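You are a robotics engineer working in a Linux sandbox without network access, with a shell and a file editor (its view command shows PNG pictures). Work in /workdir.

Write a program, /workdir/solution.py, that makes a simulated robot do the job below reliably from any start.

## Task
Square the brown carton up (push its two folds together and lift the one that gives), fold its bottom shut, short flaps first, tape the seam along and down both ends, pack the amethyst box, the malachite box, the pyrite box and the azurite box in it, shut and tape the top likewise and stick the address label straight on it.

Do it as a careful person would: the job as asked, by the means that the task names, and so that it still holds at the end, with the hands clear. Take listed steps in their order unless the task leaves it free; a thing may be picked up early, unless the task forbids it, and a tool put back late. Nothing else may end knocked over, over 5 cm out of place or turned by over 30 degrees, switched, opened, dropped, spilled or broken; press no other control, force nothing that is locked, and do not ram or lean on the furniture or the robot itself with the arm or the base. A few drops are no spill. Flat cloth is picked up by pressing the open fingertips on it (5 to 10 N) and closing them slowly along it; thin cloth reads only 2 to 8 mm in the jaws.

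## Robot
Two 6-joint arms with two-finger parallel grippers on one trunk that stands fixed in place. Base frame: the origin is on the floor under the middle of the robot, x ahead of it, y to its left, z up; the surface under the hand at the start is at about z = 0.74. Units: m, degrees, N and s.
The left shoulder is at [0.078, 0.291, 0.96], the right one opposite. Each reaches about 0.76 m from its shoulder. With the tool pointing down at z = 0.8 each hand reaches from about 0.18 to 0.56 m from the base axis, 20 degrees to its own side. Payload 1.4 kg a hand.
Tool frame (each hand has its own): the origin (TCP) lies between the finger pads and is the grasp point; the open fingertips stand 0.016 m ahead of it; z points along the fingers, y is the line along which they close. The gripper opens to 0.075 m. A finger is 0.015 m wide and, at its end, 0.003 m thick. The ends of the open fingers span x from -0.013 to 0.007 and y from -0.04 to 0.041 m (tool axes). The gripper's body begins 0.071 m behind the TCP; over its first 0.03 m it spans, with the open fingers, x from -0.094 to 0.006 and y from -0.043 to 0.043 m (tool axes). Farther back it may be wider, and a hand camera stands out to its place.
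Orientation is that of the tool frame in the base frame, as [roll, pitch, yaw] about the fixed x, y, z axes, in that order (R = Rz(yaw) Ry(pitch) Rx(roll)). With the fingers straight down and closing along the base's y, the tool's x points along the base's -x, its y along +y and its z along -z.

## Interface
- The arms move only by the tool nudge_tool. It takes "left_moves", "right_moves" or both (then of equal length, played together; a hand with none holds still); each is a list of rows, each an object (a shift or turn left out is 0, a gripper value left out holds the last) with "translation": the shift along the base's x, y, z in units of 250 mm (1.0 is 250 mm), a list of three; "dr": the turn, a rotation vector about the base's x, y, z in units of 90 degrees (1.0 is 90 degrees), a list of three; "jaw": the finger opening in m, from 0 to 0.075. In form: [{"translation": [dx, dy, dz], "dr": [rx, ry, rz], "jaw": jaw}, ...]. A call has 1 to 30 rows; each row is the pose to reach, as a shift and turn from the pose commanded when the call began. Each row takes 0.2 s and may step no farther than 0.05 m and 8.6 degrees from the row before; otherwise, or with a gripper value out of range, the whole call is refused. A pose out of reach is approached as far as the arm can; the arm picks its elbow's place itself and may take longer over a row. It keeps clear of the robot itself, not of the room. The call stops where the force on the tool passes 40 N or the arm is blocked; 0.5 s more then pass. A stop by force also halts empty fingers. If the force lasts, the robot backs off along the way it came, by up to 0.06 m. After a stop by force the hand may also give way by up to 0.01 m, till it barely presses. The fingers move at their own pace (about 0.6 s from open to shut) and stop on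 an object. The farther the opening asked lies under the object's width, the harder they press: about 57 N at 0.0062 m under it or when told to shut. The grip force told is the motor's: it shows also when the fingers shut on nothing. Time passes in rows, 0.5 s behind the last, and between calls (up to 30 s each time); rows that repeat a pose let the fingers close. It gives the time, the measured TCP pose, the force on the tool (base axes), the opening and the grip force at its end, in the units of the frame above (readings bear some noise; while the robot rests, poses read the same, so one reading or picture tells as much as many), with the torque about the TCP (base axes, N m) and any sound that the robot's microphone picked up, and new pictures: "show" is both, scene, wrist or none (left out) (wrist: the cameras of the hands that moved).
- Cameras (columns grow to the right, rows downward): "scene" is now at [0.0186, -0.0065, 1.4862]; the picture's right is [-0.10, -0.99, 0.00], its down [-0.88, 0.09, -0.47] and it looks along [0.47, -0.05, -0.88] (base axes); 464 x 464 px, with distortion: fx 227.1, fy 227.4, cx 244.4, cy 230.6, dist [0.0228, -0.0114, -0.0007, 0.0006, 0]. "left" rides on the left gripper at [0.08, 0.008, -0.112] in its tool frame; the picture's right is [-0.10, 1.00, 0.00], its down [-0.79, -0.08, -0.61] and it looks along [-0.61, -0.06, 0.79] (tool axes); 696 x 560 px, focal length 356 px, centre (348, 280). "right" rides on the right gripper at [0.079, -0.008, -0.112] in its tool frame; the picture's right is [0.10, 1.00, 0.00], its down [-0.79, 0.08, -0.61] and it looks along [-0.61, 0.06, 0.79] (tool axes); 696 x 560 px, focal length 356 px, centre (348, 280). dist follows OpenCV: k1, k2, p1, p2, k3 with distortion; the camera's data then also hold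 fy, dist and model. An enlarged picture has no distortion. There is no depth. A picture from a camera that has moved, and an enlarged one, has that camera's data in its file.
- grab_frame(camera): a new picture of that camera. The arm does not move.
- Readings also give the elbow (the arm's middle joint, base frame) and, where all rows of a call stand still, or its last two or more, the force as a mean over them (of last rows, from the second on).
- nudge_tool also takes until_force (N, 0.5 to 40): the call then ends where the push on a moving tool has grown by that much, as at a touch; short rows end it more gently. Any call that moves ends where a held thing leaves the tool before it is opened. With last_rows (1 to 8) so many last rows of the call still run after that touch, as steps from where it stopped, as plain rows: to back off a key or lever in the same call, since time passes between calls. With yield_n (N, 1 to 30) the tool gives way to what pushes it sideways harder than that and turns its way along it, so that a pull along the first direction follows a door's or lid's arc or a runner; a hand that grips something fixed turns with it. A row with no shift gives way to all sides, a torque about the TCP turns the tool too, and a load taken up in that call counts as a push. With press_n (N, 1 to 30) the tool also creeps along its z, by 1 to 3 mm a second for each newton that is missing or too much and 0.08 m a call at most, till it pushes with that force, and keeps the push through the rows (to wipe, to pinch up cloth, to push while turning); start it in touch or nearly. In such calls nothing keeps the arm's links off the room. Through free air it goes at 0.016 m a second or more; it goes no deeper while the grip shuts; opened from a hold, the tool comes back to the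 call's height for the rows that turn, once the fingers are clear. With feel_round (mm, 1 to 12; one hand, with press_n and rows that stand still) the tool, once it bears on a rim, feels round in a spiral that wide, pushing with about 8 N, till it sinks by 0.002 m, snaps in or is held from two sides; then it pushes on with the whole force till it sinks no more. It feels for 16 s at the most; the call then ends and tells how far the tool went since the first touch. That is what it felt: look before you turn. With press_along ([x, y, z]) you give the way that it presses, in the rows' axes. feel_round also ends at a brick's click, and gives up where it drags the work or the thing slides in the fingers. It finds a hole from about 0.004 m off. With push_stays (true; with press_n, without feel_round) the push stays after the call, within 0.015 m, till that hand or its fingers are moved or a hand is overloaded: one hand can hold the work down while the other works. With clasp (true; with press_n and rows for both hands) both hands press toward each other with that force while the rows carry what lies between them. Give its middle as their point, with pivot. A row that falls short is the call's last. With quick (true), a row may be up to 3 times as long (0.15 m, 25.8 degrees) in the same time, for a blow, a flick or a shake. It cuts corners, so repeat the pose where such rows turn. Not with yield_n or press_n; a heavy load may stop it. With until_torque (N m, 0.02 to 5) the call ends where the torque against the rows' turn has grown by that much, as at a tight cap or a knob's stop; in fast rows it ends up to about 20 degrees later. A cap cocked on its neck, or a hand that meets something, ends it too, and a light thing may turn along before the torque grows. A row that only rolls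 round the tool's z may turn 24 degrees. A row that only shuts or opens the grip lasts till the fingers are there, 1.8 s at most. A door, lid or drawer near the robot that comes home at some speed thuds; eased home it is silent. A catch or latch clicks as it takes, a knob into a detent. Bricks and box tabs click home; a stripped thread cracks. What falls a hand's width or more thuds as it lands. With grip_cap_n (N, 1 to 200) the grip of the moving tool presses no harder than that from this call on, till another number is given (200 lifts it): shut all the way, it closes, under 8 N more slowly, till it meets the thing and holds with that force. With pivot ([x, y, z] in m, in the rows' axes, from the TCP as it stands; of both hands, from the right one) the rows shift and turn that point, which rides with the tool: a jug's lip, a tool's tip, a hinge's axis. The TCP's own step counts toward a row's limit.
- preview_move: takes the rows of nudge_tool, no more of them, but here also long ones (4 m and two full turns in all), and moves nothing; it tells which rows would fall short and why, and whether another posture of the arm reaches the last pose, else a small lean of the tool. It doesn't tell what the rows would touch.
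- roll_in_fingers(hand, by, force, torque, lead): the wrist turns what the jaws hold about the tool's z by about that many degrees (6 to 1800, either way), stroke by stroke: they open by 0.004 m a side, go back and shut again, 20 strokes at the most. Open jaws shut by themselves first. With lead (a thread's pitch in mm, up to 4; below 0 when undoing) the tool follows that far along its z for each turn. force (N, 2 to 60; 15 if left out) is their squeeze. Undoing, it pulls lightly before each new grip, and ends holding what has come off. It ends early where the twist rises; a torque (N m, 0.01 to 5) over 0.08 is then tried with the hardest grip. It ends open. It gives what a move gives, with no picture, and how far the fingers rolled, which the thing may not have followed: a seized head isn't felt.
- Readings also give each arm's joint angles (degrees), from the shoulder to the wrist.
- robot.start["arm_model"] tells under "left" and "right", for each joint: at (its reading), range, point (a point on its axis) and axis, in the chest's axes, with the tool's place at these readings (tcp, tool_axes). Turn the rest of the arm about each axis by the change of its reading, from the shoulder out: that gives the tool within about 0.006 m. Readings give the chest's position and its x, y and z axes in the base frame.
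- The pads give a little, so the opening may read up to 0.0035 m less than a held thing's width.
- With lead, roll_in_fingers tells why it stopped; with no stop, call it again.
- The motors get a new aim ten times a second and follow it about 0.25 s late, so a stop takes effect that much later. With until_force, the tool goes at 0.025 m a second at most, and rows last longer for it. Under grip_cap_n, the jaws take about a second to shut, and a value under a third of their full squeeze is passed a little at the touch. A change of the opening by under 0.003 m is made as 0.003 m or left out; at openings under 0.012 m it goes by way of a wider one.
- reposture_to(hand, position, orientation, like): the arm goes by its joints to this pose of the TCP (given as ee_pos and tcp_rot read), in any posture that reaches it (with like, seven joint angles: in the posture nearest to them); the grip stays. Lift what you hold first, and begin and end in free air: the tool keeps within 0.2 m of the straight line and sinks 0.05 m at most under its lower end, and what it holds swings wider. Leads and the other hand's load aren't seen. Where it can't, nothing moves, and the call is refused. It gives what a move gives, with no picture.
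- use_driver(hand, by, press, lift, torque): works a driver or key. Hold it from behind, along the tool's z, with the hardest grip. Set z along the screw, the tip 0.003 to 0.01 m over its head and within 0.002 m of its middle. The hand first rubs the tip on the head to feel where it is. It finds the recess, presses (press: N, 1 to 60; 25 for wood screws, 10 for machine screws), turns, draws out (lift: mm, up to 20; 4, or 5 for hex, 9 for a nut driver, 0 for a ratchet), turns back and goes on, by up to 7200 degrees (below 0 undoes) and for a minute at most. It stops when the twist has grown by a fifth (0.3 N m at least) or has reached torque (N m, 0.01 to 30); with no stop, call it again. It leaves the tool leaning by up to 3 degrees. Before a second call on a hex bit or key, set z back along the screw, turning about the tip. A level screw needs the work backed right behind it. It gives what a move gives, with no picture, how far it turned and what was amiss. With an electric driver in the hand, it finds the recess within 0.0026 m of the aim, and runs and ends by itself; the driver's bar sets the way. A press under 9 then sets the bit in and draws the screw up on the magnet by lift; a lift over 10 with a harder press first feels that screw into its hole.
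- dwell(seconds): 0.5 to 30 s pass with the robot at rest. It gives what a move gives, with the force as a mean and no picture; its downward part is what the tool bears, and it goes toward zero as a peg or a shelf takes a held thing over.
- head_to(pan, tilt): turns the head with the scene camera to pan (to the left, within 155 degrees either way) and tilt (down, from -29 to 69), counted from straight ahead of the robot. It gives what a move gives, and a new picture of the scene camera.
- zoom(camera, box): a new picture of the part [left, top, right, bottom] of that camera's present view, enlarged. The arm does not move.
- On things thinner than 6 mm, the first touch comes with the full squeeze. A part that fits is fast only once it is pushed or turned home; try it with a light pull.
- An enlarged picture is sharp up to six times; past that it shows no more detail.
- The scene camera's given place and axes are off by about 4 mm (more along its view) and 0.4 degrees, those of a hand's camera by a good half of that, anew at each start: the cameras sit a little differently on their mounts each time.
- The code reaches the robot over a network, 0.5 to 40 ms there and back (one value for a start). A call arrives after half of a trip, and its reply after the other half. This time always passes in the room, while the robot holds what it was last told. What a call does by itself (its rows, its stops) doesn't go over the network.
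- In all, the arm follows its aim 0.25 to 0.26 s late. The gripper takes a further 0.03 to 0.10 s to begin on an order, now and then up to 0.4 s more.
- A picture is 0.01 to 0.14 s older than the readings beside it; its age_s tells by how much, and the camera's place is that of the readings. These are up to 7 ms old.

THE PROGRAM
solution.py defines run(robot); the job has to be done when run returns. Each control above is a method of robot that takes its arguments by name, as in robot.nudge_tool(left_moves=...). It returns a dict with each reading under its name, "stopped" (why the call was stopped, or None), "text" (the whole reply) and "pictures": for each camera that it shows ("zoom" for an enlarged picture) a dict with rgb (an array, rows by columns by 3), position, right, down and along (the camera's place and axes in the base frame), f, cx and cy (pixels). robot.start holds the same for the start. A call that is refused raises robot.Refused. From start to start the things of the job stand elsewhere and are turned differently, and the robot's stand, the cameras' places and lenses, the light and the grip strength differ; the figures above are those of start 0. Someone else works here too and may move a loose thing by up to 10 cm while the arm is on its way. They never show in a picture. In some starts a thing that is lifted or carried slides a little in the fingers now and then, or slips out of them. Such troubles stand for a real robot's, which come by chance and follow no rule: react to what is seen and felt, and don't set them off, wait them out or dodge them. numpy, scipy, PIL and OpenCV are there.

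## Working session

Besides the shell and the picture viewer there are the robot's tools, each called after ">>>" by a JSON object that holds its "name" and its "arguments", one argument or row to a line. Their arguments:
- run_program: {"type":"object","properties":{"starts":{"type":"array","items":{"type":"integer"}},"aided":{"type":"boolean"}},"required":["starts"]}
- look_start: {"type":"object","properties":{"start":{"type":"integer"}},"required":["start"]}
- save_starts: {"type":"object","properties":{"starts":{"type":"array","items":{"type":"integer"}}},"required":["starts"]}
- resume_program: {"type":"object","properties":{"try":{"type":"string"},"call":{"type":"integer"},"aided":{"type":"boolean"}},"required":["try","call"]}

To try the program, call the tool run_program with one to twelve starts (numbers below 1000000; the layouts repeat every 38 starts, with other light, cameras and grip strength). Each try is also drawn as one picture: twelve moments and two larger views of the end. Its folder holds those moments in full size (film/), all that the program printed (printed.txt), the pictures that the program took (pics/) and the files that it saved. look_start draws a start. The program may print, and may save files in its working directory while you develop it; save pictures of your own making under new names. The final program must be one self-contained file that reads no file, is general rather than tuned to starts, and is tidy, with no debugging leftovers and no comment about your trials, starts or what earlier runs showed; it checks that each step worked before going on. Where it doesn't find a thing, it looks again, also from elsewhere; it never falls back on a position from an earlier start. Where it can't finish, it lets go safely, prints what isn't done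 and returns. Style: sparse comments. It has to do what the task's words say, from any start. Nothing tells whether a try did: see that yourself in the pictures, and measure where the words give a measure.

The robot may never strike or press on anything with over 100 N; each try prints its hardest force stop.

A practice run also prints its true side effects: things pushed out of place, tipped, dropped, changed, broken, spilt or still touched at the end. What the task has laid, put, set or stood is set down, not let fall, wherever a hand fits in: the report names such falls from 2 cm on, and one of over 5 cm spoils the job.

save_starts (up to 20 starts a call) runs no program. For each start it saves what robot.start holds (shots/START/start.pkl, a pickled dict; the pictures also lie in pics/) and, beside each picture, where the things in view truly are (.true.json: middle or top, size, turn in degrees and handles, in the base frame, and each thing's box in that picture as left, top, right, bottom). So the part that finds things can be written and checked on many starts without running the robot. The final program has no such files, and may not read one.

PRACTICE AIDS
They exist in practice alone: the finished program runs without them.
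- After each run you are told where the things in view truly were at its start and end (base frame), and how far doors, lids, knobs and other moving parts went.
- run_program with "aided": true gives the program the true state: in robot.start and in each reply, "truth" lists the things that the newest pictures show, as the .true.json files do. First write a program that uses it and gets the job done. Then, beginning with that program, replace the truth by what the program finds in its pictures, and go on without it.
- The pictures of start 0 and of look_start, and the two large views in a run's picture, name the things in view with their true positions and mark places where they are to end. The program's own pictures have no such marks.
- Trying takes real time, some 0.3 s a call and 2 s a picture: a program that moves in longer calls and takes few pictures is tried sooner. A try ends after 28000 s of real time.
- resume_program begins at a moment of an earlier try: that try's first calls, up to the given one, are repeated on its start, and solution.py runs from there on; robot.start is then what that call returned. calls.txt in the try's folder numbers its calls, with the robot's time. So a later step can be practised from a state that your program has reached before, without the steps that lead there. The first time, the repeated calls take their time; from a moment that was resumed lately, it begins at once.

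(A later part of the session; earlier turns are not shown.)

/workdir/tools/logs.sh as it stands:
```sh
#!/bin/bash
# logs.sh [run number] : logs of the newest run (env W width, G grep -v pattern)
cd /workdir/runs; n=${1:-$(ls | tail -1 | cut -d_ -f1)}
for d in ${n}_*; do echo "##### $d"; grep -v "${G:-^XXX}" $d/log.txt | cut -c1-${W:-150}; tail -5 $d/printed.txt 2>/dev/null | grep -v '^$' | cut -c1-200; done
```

>>> {"name": "run_program", "arguments": {
  "starts": [7,1],
  "aided": true
}}

```text
start 7: the program ran to its end; ended at 22 s after 17 calls; force stops 0; side effects: swap carton right is still touched; swap carton left top is still touched; picture: runs/068_start7/film.png
truly, at the start (base frame, m): amethyst box middle [0.317, 0.057, 0.757], turned 73.0 degrees; brown carton inside top [0.517, -0.192, 0.813], turned 103.0 degrees; malachite box middle [0.416, 0.266, 0.757], turned 102.0 degrees; pyrite box middle [0.625, -0.034, 0.757], turned -27.0 degrees; azurite box middle [0.45, 0.116, 0.757], turned 156.0 degrees; address label middle [0.581, 0.079, 0.815], turned -86.0 degrees; brown carton back top flap middle [0.362, -0.085, 0.751], turned to 0.0 degrees (shut 90.0, open 0.0); brown carton back wall middle [0.444, -0.066, 0.751], turned to 178.0 degrees (shut 90.0, open 0.0); brown carton front top flap middle [0.394, -0.221, 0.742], turned to 0.0 degrees (shut 90.0, open 0.0); brown carton right wall middle [0.435, -0.031, 0.744], turned to 2.0 degrees (shut 90.0, open 0.0); brown carton left top flap middle [0.406, -0.254, 0.748], turned to 0.0 degrees (shut 90.0, open 0.0); brown carton left wall middle [0.484, -0.236, 0.748], turned to 2.0 degrees (shut 90.0, open 0.0); brown carton back bottom flap middle [0.525, -0.046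, 0.751], turned to 0.0 degrees (shut 90.0, open 0.0); brown carton right bottom flap middle [0.513, -0.013, 0.744], turned to -0.0 degrees (shut 90.0, open 0.0); brown carton front bottom flap middle [0.558, -0.182, 0.742], turned to 0.0 degrees (shut 90.0, open 0.0); brown carton left bottom flap middle [0.562, -0.217, 0.748], turned to 0.0 degrees (shut 90.0, open 0.0)
truly, at the end (base frame, m): brown carton middle [0.48, -0.199, 0.742], turned 102.0 degrees; amethyst box middle [0.317, 0.057, 0.757], turned 73.0 degrees; brown carton inside top [0.521, -0.19, 0.814], turned 102.0 degrees; malachite box middle [0.416, 0.266, 0.757], turned 102.0 degrees; pyrite box middle [0.625, -0.034, 0.757], turned -27.0 degrees; azurite box middle [0.45, 0.116, 0.757], turned 156.0 degrees; address label middle [0.581, 0.079, 0.815], turned -86.0 degrees; brown carton left top flap middle [0.414, -0.272, 0.796], turned to 2.7 degrees (shut 90.0, open 0.0); brown carton left wall middle [0.493, -0.257, 0.797], turned to 47.8 degrees (shut 90.0, open 0.0); brown carton right wall middle [0.448, -0.049, 0.794], turned to 47.8 degrees (shut 90.0, open 0.0); brown carton right top flap middle [0.37, -0.066, 0.794], turned to -0.0 degrees (shut 90.0, open 0.0); brown carton back wall middle [0.46, -0.107, 0.849], turned to 132.2 degrees (shut 90.0, open 0.0); brown carton front top flap middle [0.398, -0.216, 0.742], turned to 0.0 degrees (shut 90.0, open 0.0); brown carton back top flap middle [0.378, -0.124, 0.849], turned to -0.0 degrees (shut 90.0, open 0.0); brown carton right bottom flap middle [0.526, -0.031, 0.794], turned to -1.2 degrees (shut 90.0, open 0.0); brown carton left bottom flap middle [0.571, -0.24, 0.797], turned to 0.0 degrees (shut 90.0, open 0.0)
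truly, parts that move: brown carton back top flap turns from 90 (shut) to 0 (open) degrees: 0 at the start, 0 to 0 on the way, -0 at the end; brown carton back wall turns from 90 (shut) to 0 (open) degrees: 178 at the start, 132.2 to 178 on the way, 132.2 at the end; brown carton front top flap turns from 90 (shut) to 0 (open) degrees: 0 at the start, 0 to 0 on the way, 0 at the end; brown carton right wall turns from 90 (shut) to 0 (open) degrees: 2 at the start, 2 to 47.8 on the way, 47.8 at the end; brown carton left top flap turns from 90 (shut) to 0 (open) degrees: 0 at the start, 0 to 2.7 on the way, 2.7 at the end; brown carton left wall turns from 90 (shut) to 0 (open) degrees: 2 at the start, 2 to 47.8 on the way, 47.8 at the end; brown carton back bottom flap turns from 90 (shut) to 0 (open) degrees: 0 at the start, 0 to 4.6 on the way, 0.6 at the end; brown carton right bottom flap turns from 90 (shut) to 0 (open) degrees: -0 at the start, -2.2 to -0 on the way, -1.2 at the end

start 1: the program ran to its end; ended at 22 s after 16 calls; force stops 0; side effects: swap carton is still touched; swap carton back is still touched; swap carton left is still touched; picture: runs/068_start1/film.png
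truly, at the start (base frame, m): brown carton middle [0.452, -0.073, 0.742], turned -83.0 degrees; amethyst box middle [0.296, 0.078, 0.757], turned -148.0 degrees; brown carton inside top [0.41, -0.078, 0.813], turned -83.0 degrees; malachite box middle [0.474, 0.156, 0.757], turned 132.0 degrees; pyrite box middle [0.358, 0.169, 0.757], turned 94.0 degrees; azurite box middle [0.402, 0.293, 0.757], turned 99.0 degrees; address label middle [0.574, 0.171, 0.815], turned -89.0 degrees; brown carton left bottom flap middle [0.368, -0.048, 0.748], turned to 0.0 degrees (shut 90.0, open 0.0); brown carton front bottom flap middle [0.369, -0.083, 0.742], turned to 0.0 degrees (shut 90.0, open 0.0); brown carton left wall middle [0.448, -0.038, 0.748], turned to 2.0 degrees (shut 90.0, open 0.0); brown carton back bottom flap middle [0.385, -0.222, 0.751], turned to 0.0 degrees (shut 90.0, open 0.0); brown carton left top flap middle [0.527, -0.029, 0.748], turned to 0.0 degrees (shut 90.0, open 0.0); brown carton back wall middle [0.468, -0.212, 0.751], turned to 178.0 degrees (shut 90.0, open 0.0); brown carton front top flap middle [0.535, -0.063, 0.742], turned to 0.0 degrees (shut 90.0, open 0.0); label feeder middle [0.6, 0.172, 0.777], turned -89.0 degrees; brown carton back top flap middle [0.552, -0.202, 0.751], turned to 0.0 degrees (shut 90.0, open 0.0)
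truly, at the end (base frame, m): brown carton middle [0.448, -0.064, 0.771], turned -82.0 degrees; amethyst box middle [0.296, 0.078, 0.757], turned -148.0 degrees; brown carton inside top [0.403, -0.05, 0.84], turned -82.0 degrees; malachite box middle [0.474, 0.156, 0.757], turned 132.0 degrees; pyrite box middle [0.358, 0.169, 0.757], turned 94.0 degrees; azurite box middle [0.402, 0.293, 0.757], turned 99.0 degrees; address label middle [0.574, 0.171, 0.815], turned -89.0 degrees; brown carton left wall middle [0.443, -0.029, 0.767], turned to 2.0 degrees (shut 90.0, open 0.0); brown carton right wall middle [0.47, -0.23, 0.821], turned to 2.0 degrees (shut 90.0, open 0.0); brown carton right bottom flap middle [0.391, -0.241, 0.821], turned to -0.0 degrees (shut 90.0, open 0.0); brown carton left bottom flap middle [0.364, -0.039, 0.767], turned to 0.0 degrees (shut 90.0, open 0.0); brown carton back wall middle [0.465, -0.195, 0.818], turned to 178.0 degrees (shut 90.0, open 0.0); brown carton left top flap middle [0.522, -0.018, 0.767], turned to 0.0 degrees (shut 90.0, open 0.0); brown carton back bottom flap middle [0.382, -0.206, 0.817], turned to 0.0 degrees (shut 90.0, open 0.0); brown carton front bottom flap middle [0.365, -0.075, 0.77], turned to 0.0 degrees (shut 90.0, open 0.0); brown carton front top flap middle [0.531, -0.053, 0.771], turned to 0.0 degrees (shut 90.0, open 0.0)
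truly, parts that move: brown carton left bottom flap turns from 90 (shut) to 0 (open) degrees: 0 at the start, 0 to 0 on the way, 0 at the end; brown carton front bottom flap turns from 90 (shut) to 0 (open) degrees: 0 at the start, 0 to 0 on the way, 0 at the end; brown carton left wall turns from 90 (shut) to 0 (open) degrees: 2 at the start, 2 to 2 on the way, 2 at the end; brown carton back bottom flap turns from 90 (shut) to 0 (open) degrees: 0 at the start, 0 to 0 on the way, 0 at the end; brown carton left top flap turns from 90 (shut) to 0 (open) degrees: 0 at the start, 0 to 0 on the way, 0 at the end; brown carton back wall turns from 90 (shut) to 0 (open) degrees: 178 at the start, 178 to 178 on the way, 178 at the end; brown carton front top flap turns from 90 (shut) to 0 (open) degrees: 0 at the start, 0 to 0 on the way, 0 at the end; brown carton back top flap turns from 90 (shut) to 0 (open) degrees: 0 at the start, 0 to 0 on the way, 0 at the end
```

```bash
cd /workdir && W=170 tools/logs.sh
```

```text
##### 068_start1
== 0 survey t=0.0
  cam [5 2] flat [456 -143] 7 False spot [370 -80] edge 0.25 gun [516 -537] 3
== 1 test t=5.2
down   [424 41 741] [471 -330 747] span373 sig-16,-8 C[460 -142 746] y-83 t0 W2 B0/
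slid   [425 32 742] [470 -315 747] span351 sig-14,-9 C[460 -142 746] y-83 t0 W2 B0/
16     [431 14 745] [467 -307 747] span323 sig-19,-7 C[458 -138 746] y-83 t0 W2 B0/
8 16   [430 14 745] [464 -307 758] span323 sig-19,-7 C[456 -138 752] y-83 t2 W2 B0/
20 14  [430 15 745] [464 -304 787] span324 sig-19,-7 C[456 -136 766] y-83 t6 W2 B0/
30 12  [429 16 745] [466 -299 810] span324 sig-22,-7 C[456 -134 777] y-83 t10 W2 B0
45 9   [428 19 746] [466 -290 843] span326 sig-27,-10 C[456 -130 794] y-82 t16 W2 B0
end 22.2 C[456 -130 794] y-82 t16 W2 B0/?/0/0 T0/?/0/0
##### 068_start7
== 0 survey t=0.0
  cam [1 5] flat [460 -143] 13 True spot [350 -140] edge 0.28 gun [479 -501] 35
== 1 test t=4.5
down   [466 -335 743] [379 25 753] span370 sig-15,-7 C[460 -134 746] W2 B0/-0/?/0 T
slid   [467 -331 744] [379 21 752] span363 sig-12,-10 C[460 -134 746] W2 B0/-0/?/0 T
16     [450 -306 744] [382 12 754] span325 sig-19,-7 C[461 -128 746] W2 B0/-0/?/0 T
8 16   [450 -306 744] [383 11 764] span324 sig-19,-7 C[462 -128 750] W4 B0/-0/?/0 T
20 14  [451 -308 744] [388 5 797] span324 sig-19,-7 C[464 -132 767] W19 B0/-0/?/0 
30 12  [451 -310 744] [392 -4 820] span320 sig-21,-6 C[467 -138 778] W30 B0/-2/?/5 
45 9   [451 -313 743] [397 -31 854] span308 sig-25,-6 C[471 -153 796] W48 B0/-1/?/1 
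end 21.6 C[471 -153 796] W48 B0/-1/?/1 T3/?/0/-0
```

```bash
cd /workdir && ls src tools exp && wc -l src/*.py && cat src/a_kin.py src/a_shape.py src/b_bot.py
```

```text
exp:
cl1.py
cl2.py
fl1.py
fl2.py
fl3.py
fl4.py
fl5.py
fl6.py
fl7.py
fold.py
fr.py
gun0.py
gun1.py
gun2.py
gun3.py
hf1.py
hk1.py
hk2.py
lb1.py
lb2.py
op0.py
op1.py
op2.py
op3.py
shape.py
sq1.py
sq2.py
sq3.py
sq4.py
st0.py
st1.py
st2.py
survey.py
tp0.py
tp1.py
tp2.py
tp3.py
tp4.py
tp5.py
yw0.py
yw1.py

src:
a_kin.py
a_shape.py
b_bot.py
c_things.py
d_eye.py
e_job.py
f_open.py
g_flaps.py
z_run.py
zz_dev.py

tools:
build.py
ck.py
kin.py
last.sh
layouts.py
logs.sh
mont.py
mv.sh
rect.py
show.sh
vis.py
  152 src/a_kin.py
   41 src/a_shape.py
  162 src/b_bot.py
  145 src/c_things.py
  228 src/d_eye.py
  129 src/e_job.py
  265 src/f_open.py
   87 src/g_flaps.py
    9 src/z_run.py
   95 src/zz_dev.py
 1313 total
"""Erects a carton, tapes its bottom, packs four boxes, tapes its top and labels it."""
import itertools
import re
from dataclasses import dataclass, replace

import cv2
import numpy as np
from scipy.spatial.transform import Rotation

TABLE = 0.74
UP = np.array([0.0, 0.0, 1.0])
EX = np.array([1.0, 0.0, 0.0])
EY = np.array([0.0, 1.0, 0.0])


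# ---------------------------------------------------------------- geometry

def vec(*a):
    return np.array(a, float)


def unit(v):
    v = np.asarray(v, float)
    return v / np.linalg.norm(v)


def cos(deg):
    return np.cos(np.radians(deg))


def sin(deg):
    return np.sin(np.radians(deg))


def rot(axis, deg):
    x, y, z = axis
    K = np.array([[0, -z, y], [z, 0, -x], [-y, x, 0]])
    return np.eye(3) + sin(deg) * K + (1 - cos(deg)) * K @ K


def rotvec(R):
    return Rotation.from_matrix(R).as_rotvec()


def from_rotvec(v):
    return Rotation.from_rotvec(v).as_matrix()


def angle_of(R):
    return np.degrees(np.linalg.norm(rotvec(R)))


def wrap(deg, period=360.0):
    return (deg + period / 2) % period - period / 2


def heading(deg):
    return vec(cos(deg), sin(deg), 0)


def level(p, z=0.0):
    return vec(p[0], p[1], z)


def apart(p, q):
    return np.hypot(p[0] - q[0], p[1] - q[1])


def yaw_of(v):
    return np.degrees(np.arctan2(v[1], v[0]))


def frame(z, y):
    """Tool axes with the fingers along z, closing as nearly as can be along y."""
    z = unit(z)
    y = unit(y - z * (z @ y))
    return np.column_stack([np.cross(y, z), y, z])


def down(yaw=0.0, lean=0.0, side=0.0):
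    """Fingers down, turned by yaw; lean swings the tips ahead, side swings them to the left."""
    return rot(UP, yaw) @ rot(EX, side) @ rot(EY, -lean) @ np.diag([-1.0, 1.0, -1.0])


# -------------------------------------------------------------- kinematics

UPPER, FORE, FORE_BEND, WRIST, TOOL_Z, TOOL_X = 0.264, 0.2522, 13.76, 0.0741, 0.1662, 0.044
LIMITS = np.array([[-148, 173], [-88, 118], [2, 175], [-88, 88], [2, 178], [-118, 118]], float)
SIDE = {'left': 1.0, 'right': -1.0}


def links(hand, q):
    """Shoulder, elbow, wrist, wrist centre, TCP and tool axes at six joint angles."""
    s = SIDE[hand]
    A = rot(UP, -s * q[0])
    shoulder = vec(0.06, 0.3 * s, 0.96) + A @ vec(0.02, 0, 0)
    elbow = shoulder + A @ rot(EY, q[1]) @ UP * UPPER
    wrist = elbow + A @ rot(EY, q[1] + q[2] - FORE_BEND) @ UP * FORE
    B = A @ rot(EY, q[1] + q[2] + q[3])
    centre = wrist + B @ UP * WRIST
    R = B @ rot(EX, -s * (q[4] - 90)) @ rot(UP, -s * q[5])
    return shoulder, elbow, wrist, centre, centre + R @ vec(TOOL_X, 0, TOOL_Z), R


def joints(hand, p, R):
    """Joint angles for a tool pose and how many degrees they keep from their ends (below 0: out of reach)."""
    s = SIDE[hand]
    w = p - R @ vec(TOOL_X, 0, TOOL_Z) - vec(0.06, 0.3 * s, 0.96)
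    az = np.arctan2(w[1], w[0])
    c, n = np.cos(az), np.sin(az)
    M = np.array([[c, n, 0], [-n, c, 0], [0, 0, 1]]) @ R
    pitch = np.arctan2(M[0, 2], M[2, 2])
    if pitch < -np.pi / 2:
        pitch += 2 * np.pi
    swing = np.arcsin(np.clip(M[1, 2], -1, 1))
    roll = np.arctan2(M[1, 0], M[1, 1])
    r = np.hypot(w[0], w[1]) - 0.02 - WRIST * np.sin(pitch)
    h = w[2] - WRIST * np.cos(pitch)
    d = np.hypot(r, h)
    bend = np.arccos(np.clip((d * d - UPPER ** 2 - FORE ** 2) / (2 * UPPER * FORE), -1, 1))
    q1 = np.degrees(np.arctan2(r, h) - np.arctan2(FORE * np.sin(bend), UPPER + FORE * np.cos(bend)))
    q2 = np.degrees(bend) + FORE_BEND
    q = vec(-s * np.degrees(az), q1, q2, np.degrees(pitch) - q1 - q2, 90 + s * np.degrees(swing), -s * np.degrees(roll))
    return q, min((q - LIMITS[:, 0]).min(), (LIMITS[:, 1] - q).min(), (UPPER + FORE - 0.004 - d) * 1000)


def room(hand, pose):
    """How far a pose keeps from the joints' ends (degrees) and the hand's camera from the trunk (mm)."""
    camera = pose[0] + pose[1] @ vec(0.08, 0, -0.112)
    trunk = min(max(camera[0] - 0.193, camera[2] - 0.866), max(apart(camera, (0.06, 0.3 * SIDE[hand])) - 0.095, camera[2] - 1.06))
    return min(joints(hand, pose[0], pose[1])[1], trunk * 1000)


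def jacobian(hand, q):
    """Shift and turn of the tool for each radian of each joint."""
    p, R = links(hand, q)[4:]
    cols = []
    for k in range(6):
        p1, R1 = links(hand, q + 0.01 * np.eye(6)[k])[4:]
        cols.append(np.r_[p1 - p, rotvec(R1 @ R.T)] / np.radians(0.01))
    return np.array(cols).T


STIFFNESS = vec(80, 80, 80, 10, 10, 10)


def loaded(hand, p, R, force, torque=None):
    """The aim at which the soft joints hold the pose while the tool gives this force (at the fingertips if no torque)."""
    q = joints(hand, p, R)[0]
    if torque is None:
        torque = np.cross(R @ vec(0, 0, 0.012), force)
    return links(hand, q + np.degrees(jacobian(hand, q).T @ np.r_[force, torque] / STIFFNESS))[4:]


# --------------------------------------------------------------- clearance

def hand_balls(opening):
    """Balls (x, y, z, radius) in tool axes that fill the gripper and its camera."""
    balls = [(0.08, 0, -0.112, 0.022), (0.045, 0, -0.122, 0.01), (0.01, 0, -0.135, 0.01),
             (-0.044, 0, -0.105, 0.032), (-0.044, 0, -0.14, 0.032), (-0.044, 0, -0.17, 0.034),
             (-0.08, 0, -0.092, 0.016)]
    for s in (-1, 1):
        y = opening / 2
        balls += [(-0.003, s * (y + 0.002), 0.01, 0.006), (-0.006, s * (y + 0.004), -0.006, 0.009),
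                  (-0.006, s * (y + 0.009), -0.028, 0.011), (-0.024, s * (y + 0.009), -0.032, 0.011),
                  (-0.008, s * (y + 0.022), -0.053, 0.014), (-0.034, s * (y + 0.02), -0.056, 0.015),
                  (-0.06, s * (y + 0.02), -0.064, 0.014),
                  (-0.008, s * 0.034, -0.08, 0.013), (-0.044, s * 0.034, -0.08, 0.013), (-0.08, s * 0.034, -0.08, 0.013)]
    return np.array(balls)


def arm_balls(hand, p, R, opening, load=()):
    """Middles and radii of balls that fill the hand with its load, the wrist and the forearm."""
    _, elbow, wrist, centre = links(hand, joints(hand, p, R)[0])[:4]
    across = unit(np.cross(UP, centre - vec(0.06, 0.3 * SIDE[hand], 0)))
    front = np.cross(unit(centre - wrist), across)
    balls = np.vstack([hand_balls(opening), *load])
    more = [centre + front * 0.055, wrist + front * 0.04] + [wrist + (elbow - wrist) * t for t in np.linspace(0, 1, 7)]
    return np.vstack([p + balls[:, :3] @ R.T, more]), np.r_[balls[:, 3], [0.043] * len(more)]


def block(centre, size, yaw):
    return np.asarray(centre, float), np.asarray(size, float) / 2, rot(UP, yaw)


def gap(middles, radii, blocks):
    """Least distance of the balls from the blocks; below 0 where they overlap."""
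    least = np.inf
    for centre, half, R in blocks:
        d = np.abs((middles - centre) @ R) - half
        d = np.linalg.norm(np.maximum(d, 0), axis=1) + np.minimum(d.max(axis=1), 0)
        least = min(least, (d - radii).min())
    return least


# ------------------------------------------------------------------ motion

HANDS = ('left', 'right')
TIP = vec(-0.003, 0, 0.014)
PARK = vec(-60, -15, 125, 62, 90, -30)
TABLE_TOP = block((0.6, 0, TABLE - 0.05), (1.0, 2.0, 0.1), 0)


class Trouble(Exception):
    pass


def blend(a, b, t):
    return a[0] + (b[0] - a[0]) * t, from_rotvec(rotvec(b[1] @ a[1].T) * t) @ a[1]


def raised(pose, height):
    return (pose[0] + UP * height, *pose[1:])


def joint_path(hand, a, b, count):
    qa, qb = joints(hand, a[0], a[1])[0], joints(hand, b[0], b[1])[0]
    return [links(hand, qa + (qb - qa) * (i + 1) / count)[4:] for i in range(count)]


class Bot:
    """Absolute moves on top of nudge_tool.

    A pose is (position, axes, opening or None) as the arm reads it; a goal is a pose for each hand that moves.
    Places are given as the head's camera sees them; offset leads from those to each arm's readings.
    """

    def __init__(self, robot):
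        self.robot = robot
        self.now = dict(robot.start)
        self.aim = {h: self.read(h) for h in HANDS}
        self.offset = {h: np.zeros(3) for h in HANDS}
        self.load = {h: () for h in HANDS}

    def note(self, reply):
        self.now.update(reply)
        return reply

    def read(self, hand):
        R = Rotation.from_euler('xyz', self.now[hand + '_tcp_rot'], degrees=True).as_matrix()
        return vec(*self.now[hand + '_ee_pos']), R

    def width(self, hand):
        return self.now[hand + '_width']

    def point(self, hand, at=TIP):
        p, R = self.read(hand)
        return p + R @ at - self.offset[hand]

    def pose(self, hand, P, R, jaw=None, at=TIP, force=None, torque=None):
        """The aim that puts the tool's point `at` on P, pushing with this force."""
        p = P + self.offset[hand] - R @ at
        return (p, R, jaw) if force is None else (*loaded(hand, p, R, force, torque), jaw)

    def shifted(self, hand, by, jaw=None):
        return self.aim[hand][0] + by, self.aim[hand][1], jaw

    def balls(self, hand, pose):
        opening = pose[2] if len(pose) > 2 and pose[2] is not None else self.width(hand)
        return arm_balls(hand, pose[0] - self.offset[hand], pose[1], opening, self.load[hand])

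    def play(self, paths, **options):
        """Runs equally long lists of poses, one row for each."""
        moves = {}
        for h, path in paths.items():
            p0, R0 = self.aim[h]
            moves[h + '_moves'] = [
                {'translation': ((p - p0) / 0.25).tolist(), 'dr': (rotvec(R @ R0.T) / (np.pi / 2)).tolist(),
                 **({} if jaw is None else {'jaw': float(jaw)})} for p, R, jaw in path[:30]]
        try:
            reply = self.note(self.robot.nudge_tool(**moves, **options))
        except self.robot.Refused as refusal:
            raise Trouble(f'a move was refused: {refusal}')
        why, done = reply['stopped'] or next((k for k in reply if 'out of reach' in k), None), 30
        for h, path in paths.items():
            self.aim[h] = self.read(h) if why else path[:30][-1][:2]
        if why:
            # Card that springs from the fingers ends a call as a dropped load does.
            if 'left the tool' not in why or any(self.load[h] and h + ' hand' in why for h in paths):
                raise Trouble(f'a move ended early: {why}')
            done = int(re.search(r'row (\d+)', why)[1])
            self.go({h: path[:done][-1] for h, path in paths.items()}, **options)
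        if done < len(next(iter(paths.values()))):
            self.play({h: path[done:] for h, path in paths.items()}, **options)

    def go(self, *goals, step=0.025, turn=6.0, hold=0, **options):
        """Straight lines through the goals."""
        paths = {h: [] for goal in goals for h in goal}
        last = {h: (*self.aim[h], None) for h in paths}
        for goal in goals:
            goal = {**last, **goal}
            n = max(max(np.linalg.norm(g[0] - last[h][0]) / step, angle_of(g[1] @ last[h][1].T) / turn) for h, g in goal.items())
            n = max(1, int(np.ceil(n - 1e-6)))
            for h, g in goal.items():
                paths[h] += [(*blend(last[h], g, (i + 1) / n), g[2]) for i in range(n)]
            last = goal
        self.play({h: path + path[-1:] * hold for h, path in paths.items()}, **options)

    def grip(self, hand, opening, rows=4, **options):
        self.play({hand: [(*self.aim[hand], opening)] * rows}, **options)
        return self.width(hand)

    def wait(self, seconds):
        self.note(self.robot.dwell(seconds=seconds))

    def settle(self, *hands):
        """In free air: takes up what the hands rest off their aims."""
        goal = {h: (*self.aim[h], None) for h in hands if np.linalg.norm(self.read(h)[0] - self.aim[h][0]) > 0.0025
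                or angle_of(self.read(h)[1] @ self.aim[h][1].T) > 1.5}
        for h in goal:
            self.aim[h] = self.read(h)
        if goal:
            self.go(goal)

    def route(self, hand, goal, blocks):
        """Waypoints to a pose that keep the arm clear of the blocks."""
        start = (*self.aim[hand], None)
        wide = max(self.width(hand), goal[2] or 0)

        def clear(pose):
            return gap(*self.balls(hand, (pose[0], pose[1], wide)), blocks)

        def lifted(pose, height):
            shoulder = vec(0.06, 0.3 * SIDE[hand], pose[0][2])
            for inward in (0, 0.03, 0.06, 0.1):
                higher = (pose[0] + UP * height + unit(shoulder - pose[0]) * inward, pose[1], None)
                if room(hand, higher) > 3:
                    return [higher]
            return []

        need, best = min(0.025, clear(start), clear(goal)) - 0.003, None
        for a, b in ((0, 0), (0.05, 0), (0, 0.05), (0.05, 0.05), (0.1, 0.05), (0.05, 0.1), (0.1, 0.1), (0.16, 0.16), (0.22, 0.22)):
            way = (lifted(start, a) if a else []) + (lifted(goal, b) if b else []) + [goal]
            least = min(clear(p) for u, v in zip([start] + way, way) for p in joint_path(hand, u, v, 10))
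            if least >= need:
                return way
            if best is None or least > best[0]:
                best = least, way
        return best[1]

    def travel(self, goal, blocks, pace=0.04):
        """Goes to a goal by the joints, which never leaves the arms' reach."""
        paths = {}
        for h, pose in goal.items():
            last, paths[h] = self.aim[h], []
            for way in self.route(h, pose, blocks + [TABLE_TOP]):
                for count in range(1, 100):
                    leg = joint_path(h, last, way, count)
                    if all(np.linalg.norm(u[0] - v[0]) < pace and angle_of(u[1] @ v[1].T) < pace * 205
                           for u, v in zip([last] + leg, leg)):
                        break
                paths[h] += [(*p, way[2]) for p in leg]
                last = way
        count = max(map(len, paths.values()))
        self.play({h: path + path[-1:] * (count - len(path)) for h, path in paths.items()})
```

```bash
cd /workdir && cat src/c_things.py src/e_job.py
```

```text
# ------------------------------------------------------------------ things

LENGTH, WIDTH, WALL, FLAP, CARD = 0.213, 0.143, 0.096, 0.07, 0.004
BOX = vec(0.062, 0.046, 0.034)
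LABEL, LABEL_Z = vec(0.114, 0.076, 0.001), 0.815
GUN_Z = 0.769
ROLL, ROLLER, HANDLE = vec(0.037, 0.0075, 0), vec(0.142, -0.051, 0), vec(-0.093, -0.017, 0)
ROLLER_RADIUS = 0.0115
NEAR, RIGHT, FAR, LEFT = range(4)
UNFOLDED, SHUT = (0, 0, 0, 0), (90, 90, 90, 90)


@dataclass(frozen=True, eq=False)
class Thing:
    """Something that lies on the table; parts() are cuboids about its middle, x along its yaw."""
    centre: np.ndarray
    yaw: float

    @property
    def ahead(self):
        return heading(self.yaw)

    @property
    def right(self):
        return heading(self.yaw - 90)

    def place(self, local):
        return self.centre + np.asarray(local) @ rot(UP, self.yaw).T

    def blocks(self):
        return [(self.place(c), half, rot(UP, self.yaw) @ R) for c, half, R in self.bulk()]

    def bulk(self):
        return self.parts()

    def marks(self):
        return []

    def differs(self, other, shift, turn):
        return apart(self.centre, other.centre) > shift or abs(wrap(self.yaw - other.yaw)) > turn


def rectangle(x, y, z):
    corners = [vec(x, y, z), vec(-x, y, z), vec(-x, -y, z), vec(x, -y, z)]
    return list(zip(corners, corners[1:] + corners[:1]))


def circle(centre, radius):
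    points = [centre + heading(a) * radius for a in range(0, 361, 15)]
    return list(zip(points, points[1:]))


class Box(Thing):
    def parts(self):
        return [block(UP * (TABLE + BOX[2] / 2), BOX, 0)]

    def marks(self):
        return rectangle(0.026, 0.0145, TABLE + BOX[2])


class Label(Thing):
    """The label on its feeder; it overhangs at its back end."""

    def parts(self):
        return [block(UP * LABEL_Z, LABEL, 0)]

    def bulk(self):
        return self.parts() + [block((0.026, 0, TABLE + 0.0375), (0.118, 0.12, 0.075), 0)]


class Gun(Thing):
    def parts(self):
        return [block(HANDLE + UP * GUN_Z, (0.12, 0.022, 0.026), 0)]

    def marks(self):
        return circle(ROLL + UP * 0.794, 0.055) + circle(ROLL + UP * 0.795, 0.036)

    def bulk(self):
        roll = [block(ROLL + UP * GUN_Z, (0.112, 0.047, 0.058), a) for a in (0, 45, 90, 135)]
        return self.parts() + roll + [block((0.125, -0.025, GUN_Z), (0.08, 0.08, 0.058), 0)]


@dataclass(frozen=True, eq=False)
class Carton(Thing):
    """Flat or lying, its open ends point along its yaw; standing, its long walls face that way.

    turned: it lay on its other face at first. skew: how far it is out of square. flaps: the angles of the upper ones.
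    """
    stance: str = 'flat'
    turned: bool = False
    skew: float = 0.0
    flaps: tuple = UNFOLDED

    @property
    def hinge(self):
        return {'bottom up': 0.907, 'upright': 0.839}[self.stance]

    @property
    def middle(self):
        return level(self.centre, TABLE + (CARD + WIDTH * cos(self.skew)) / 2 if self.stance == 'lying' else self.hinge - 0.0485)

    def at(self, right=0.0, ahead=0.0, up=0.0):
        """A point counted from the middle between the hinges of the upper long flaps."""
        return self.place((ahead, -right, self.hinge + up))

    def parts(self):
        if self.stance == 'flat':
            return [block(UP * (TABLE + 0.0055), (WALL + 2 * FLAP, 0.353, 0.011), 0)]
        axis, across = (EX, -UP) if self.stance == 'lying' else (UP, EX)
        across = (across * cos(self.skew) + EY * sin(self.skew)) * WIDTH / 2
        corners = [UP * self.middle[2] + across * a + EY * b * LENGTH / 2 for a, b in ((-1, 1), (-1, -1), (1, -1), (1, 1))]
        return tube(corners, axis, self.flaps, SHUT if self.stance == 'upright' else UNFOLDED)

    def marks(self):
        if self.stance != 'flat':
            return []
        y, z = -0.035 if self.turned else 0.035, TABLE + 0.011
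        return [(vec(x * 0.05, y + d, z), vec(x * 0.114, y + d, z)) for x in (1, -1) for d in (0.003, -0.003)]

    def bulk(self):
        corners = np.array([c + R @ (half * s) for c, half, R in self.parts() for s in CORNERS])
        low, high = corners.min(axis=0), corners.max(axis=0)
        return [block((low + high) / 2, high - low, 0)]


CORNERS = np.array(list(itertools.product((1.0, -1.0), repeat=3)))


def tube(corners, axis, upper, lower):
    """The four walls between these corners, each followed by its two flaps at the given angles."""
    parts = []
    for k in range(4):
        p, q = corners[k], corners[(k + 1) % 4]
        along, middle, half = unit(q - p), (p + q) / 2, np.linalg.norm(q - p) / 2
        inward = np.cross(axis, along)
        inward = inward * np.sign(inward @ (np.mean(corners, axis=0) - middle))
        reach = 0.0485 if k % 2 == 0 else 0.0445
        parts.append((middle, vec(half, CARD / 2, WALL / 2), np.column_stack([along, inward, axis])))
        for out, angle in ((axis, upper[k]), (-axis, lower[k])):
            way = out * cos(angle) + inward * sin(angle)
            parts.append((middle + out * reach + way * FLAP / 2, vec(half - 0.003, CARD / 2, FLAP / 2),
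                          np.column_stack([along, np.cross(way, along), way])))
    return parts


# --------------------------------------------------------------------- job

BOXES = ('amethyst', 'malachite', 'pyrite', 'azurite')
HEAD = (-10, 58)


class Job:
    """What is known of the things, and the ways to look at them."""

    def __init__(self, robot):
        self.robot, self.bot = robot, Bot(robot)
        self.camera = self.carton = self.label = self.gun = self.gun_home = self.spot = None
        self.boxes, self.packed = {}, []
        self.front_is_near = True
        self.table_from = 0.0
        self.attempt = 0

    def blocks(self, *but):
        things = [self.carton, self.label, self.gun, *self.boxes.values()]
        return [k for thing in things if thing is not None and thing not in but for k in thing.blocks()]

    def travel(self, goal, *but, pace=0.04):
        self.bot.travel(goal, self.blocks(*but), pace)

    def park(self, *hands):
        self.travel({h: (*links(h, PARK)[4:], None) for h in hands or HANDS})

    def turn_head(self, pan, tilt):
        self.camera = Picture(self.bot.note(self.robot.head_to(pan=pan, tilt=tilt))['pictures']['scene'])

    def shade(self, *hands):
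        balls = [self.bot.balls(h, self.bot.read(h)) for h in hands]
        return np.vstack([m for m, _ in balls]), np.concatenate([r for _, r in balls]) + 0.005

    def look(self, P, span):
        """An enlarged picture by the head's camera of so many metres round a point."""
        half = int(np.clip(self.camera.scale(P) * span / 2, 39, 230))
        u, v = (int(np.clip(c, half, 464 - half)) for c in self.camera.pixel(P))
        reply = self.bot.note(self.robot.zoom(camera='scene', box=[u - half, v - half, u + half, v + half]))
        return Picture(reply['pictures']['zoom'], self.shade(*HANDS))

    def look_from(self, hand):
        data = dict(self.bot.note(self.robot.grab_frame(camera=hand))['pictures'][hand])
        data['position'] = vec(*data['position']) - self.bot.offset[hand]
        fingers = hand_balls(self.bot.width(hand))[7:]
        p, R = self.bot.read(hand)
        return Picture(data, (p - self.bot.offset[hand] + fingers[:, :3] @ R.T, fingers[:, 3]))

    def search(self, finders):
        """Runs each finder on views of the table till it has its thing; then from other poses of the head."""
        found = {}
        for head in (HEAD, (15, 52), (-35, 52)):
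            if head != HEAD:
                self.turn_head(*head)
            views = ((0.46, 0.22), (0.45, -0.15), (0.47, -0.5)) if head == HEAD else ((0.3, 0.35), (0.6, 0.2), (0.6, -0.3), (0.3, -0.3))
            pics = [self.look((x, y, TABLE), 0.6) for x, y in views]
            for name, finder in finders.items():
                found[name] = found.get(name) or finder(pics)
            if all(found.values()):
                break
        if head != HEAD:
            self.turn_head(*HEAD)
        missing = [name for name, thing in found.items() if thing is None]
        if missing:
            raise Trouble('not found: ' + ', '.join(missing))
        return found

    def find(self, name, finder, last, span):
        """Looks for a thing where it was, then with the arms out of the way, then all over the table."""
        thing = finder([self.look(level(last.centre, 0.77), span)])
        if thing is None:
            self.park()
            thing = finder([self.look(level(last.centre, 0.77), span + 0.2)]) or self.search({name: finder})[name]
        return thing

    def see_carton(self, *hands, wide=False, **state):
        """Finds the opened carton again, and from the same picture where these hands truly are."""
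        guess = replace(self.carton, **state)
        pic = self.look(level(guess.centre, 0.85), 0.55 if wide else 0.42)
        carton = find_carton(pic, guess, wide)
        if carton is None and not wide:
            return self.see_carton(*hands, wide=True, **state)
        if carton is None:
            raise Trouble('the carton is not as expected')
        self.carton = carton
        self.see_hands(pic, *hands)
        return pic

    def see_hands(self, pic, *hands):
        pass

    def hover(self, goal, height):
        """Brings the hands over a goal that depends on the carton, and looks till both agree."""
        for _ in range(3):
            before = self.carton
            self.travel({h: raised(pose, height) for h, pose in goal().items()})
            self.bot.settle(*goal())
            self.see_carton(*goal())
            if not before.differs(self.carton, 0.02, 10):
                return
        raise Trouble('the carton does not stay put')


def survey(job):
    job.bot.travel({h: (*links(h, PARK)[4:], None) for h in HANDS}, [block((0.55, 0, TABLE), (0.7, 1.4, 0.2), 0)])
    job.turn_head(*HEAD)
    found = job.search({'carton': find_flat, 'label': find_label, 'tape gun': find_gun,
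                        **{name: lambda pics, name=name: find_box(pics, name) for name in BOXES}})
    job.label, job.gun, job.gun_home = found['label'], found['tape gun'], found['tape gun']
    job.boxes = {name: found[name] for name in BOXES}
    job.carton = job.find('carton', find_flat, found['carton'], 0.6)
    # What lies on the table tells how near its front edge comes at least.
    job.table_from = min(c[0] - np.abs(R[0]) @ half for c, half, R in job.blocks(job.label))
    job.spot = work_spot(job)


def distance(P, thing):
    return gap(level(P, TABLE + 0.006)[None], 0, [(c, half + UP, R) for c, half, R in thing.blocks()])


def work_spot(job):
    """Where the carton can stand and turn, within reach of both arms and with few boxes in the way."""
    def cost(P):
        return (sum(distance(P, box) < 0.15 for box in job.boxes.values()) + 5 * abs(P[0] - 0.37) + 2 * abs(P[1] + 0.07)
                + 100 * max(0, apart(P, (0.06, 0.3)) - 0.52) + 300 * max(0, job.table_from + 0.06 - P[0])
                + 300 * max(0, 0.16 - distance(P, job.label)) + 100 * max(0, 0.15 - distance(P, job.gun)))
    return min((vec(x, y, 0) for x in np.arange(0.34, 0.475, 0.01) for y in np.arange(-0.17, 0.005, 0.01)), key=cost)
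```

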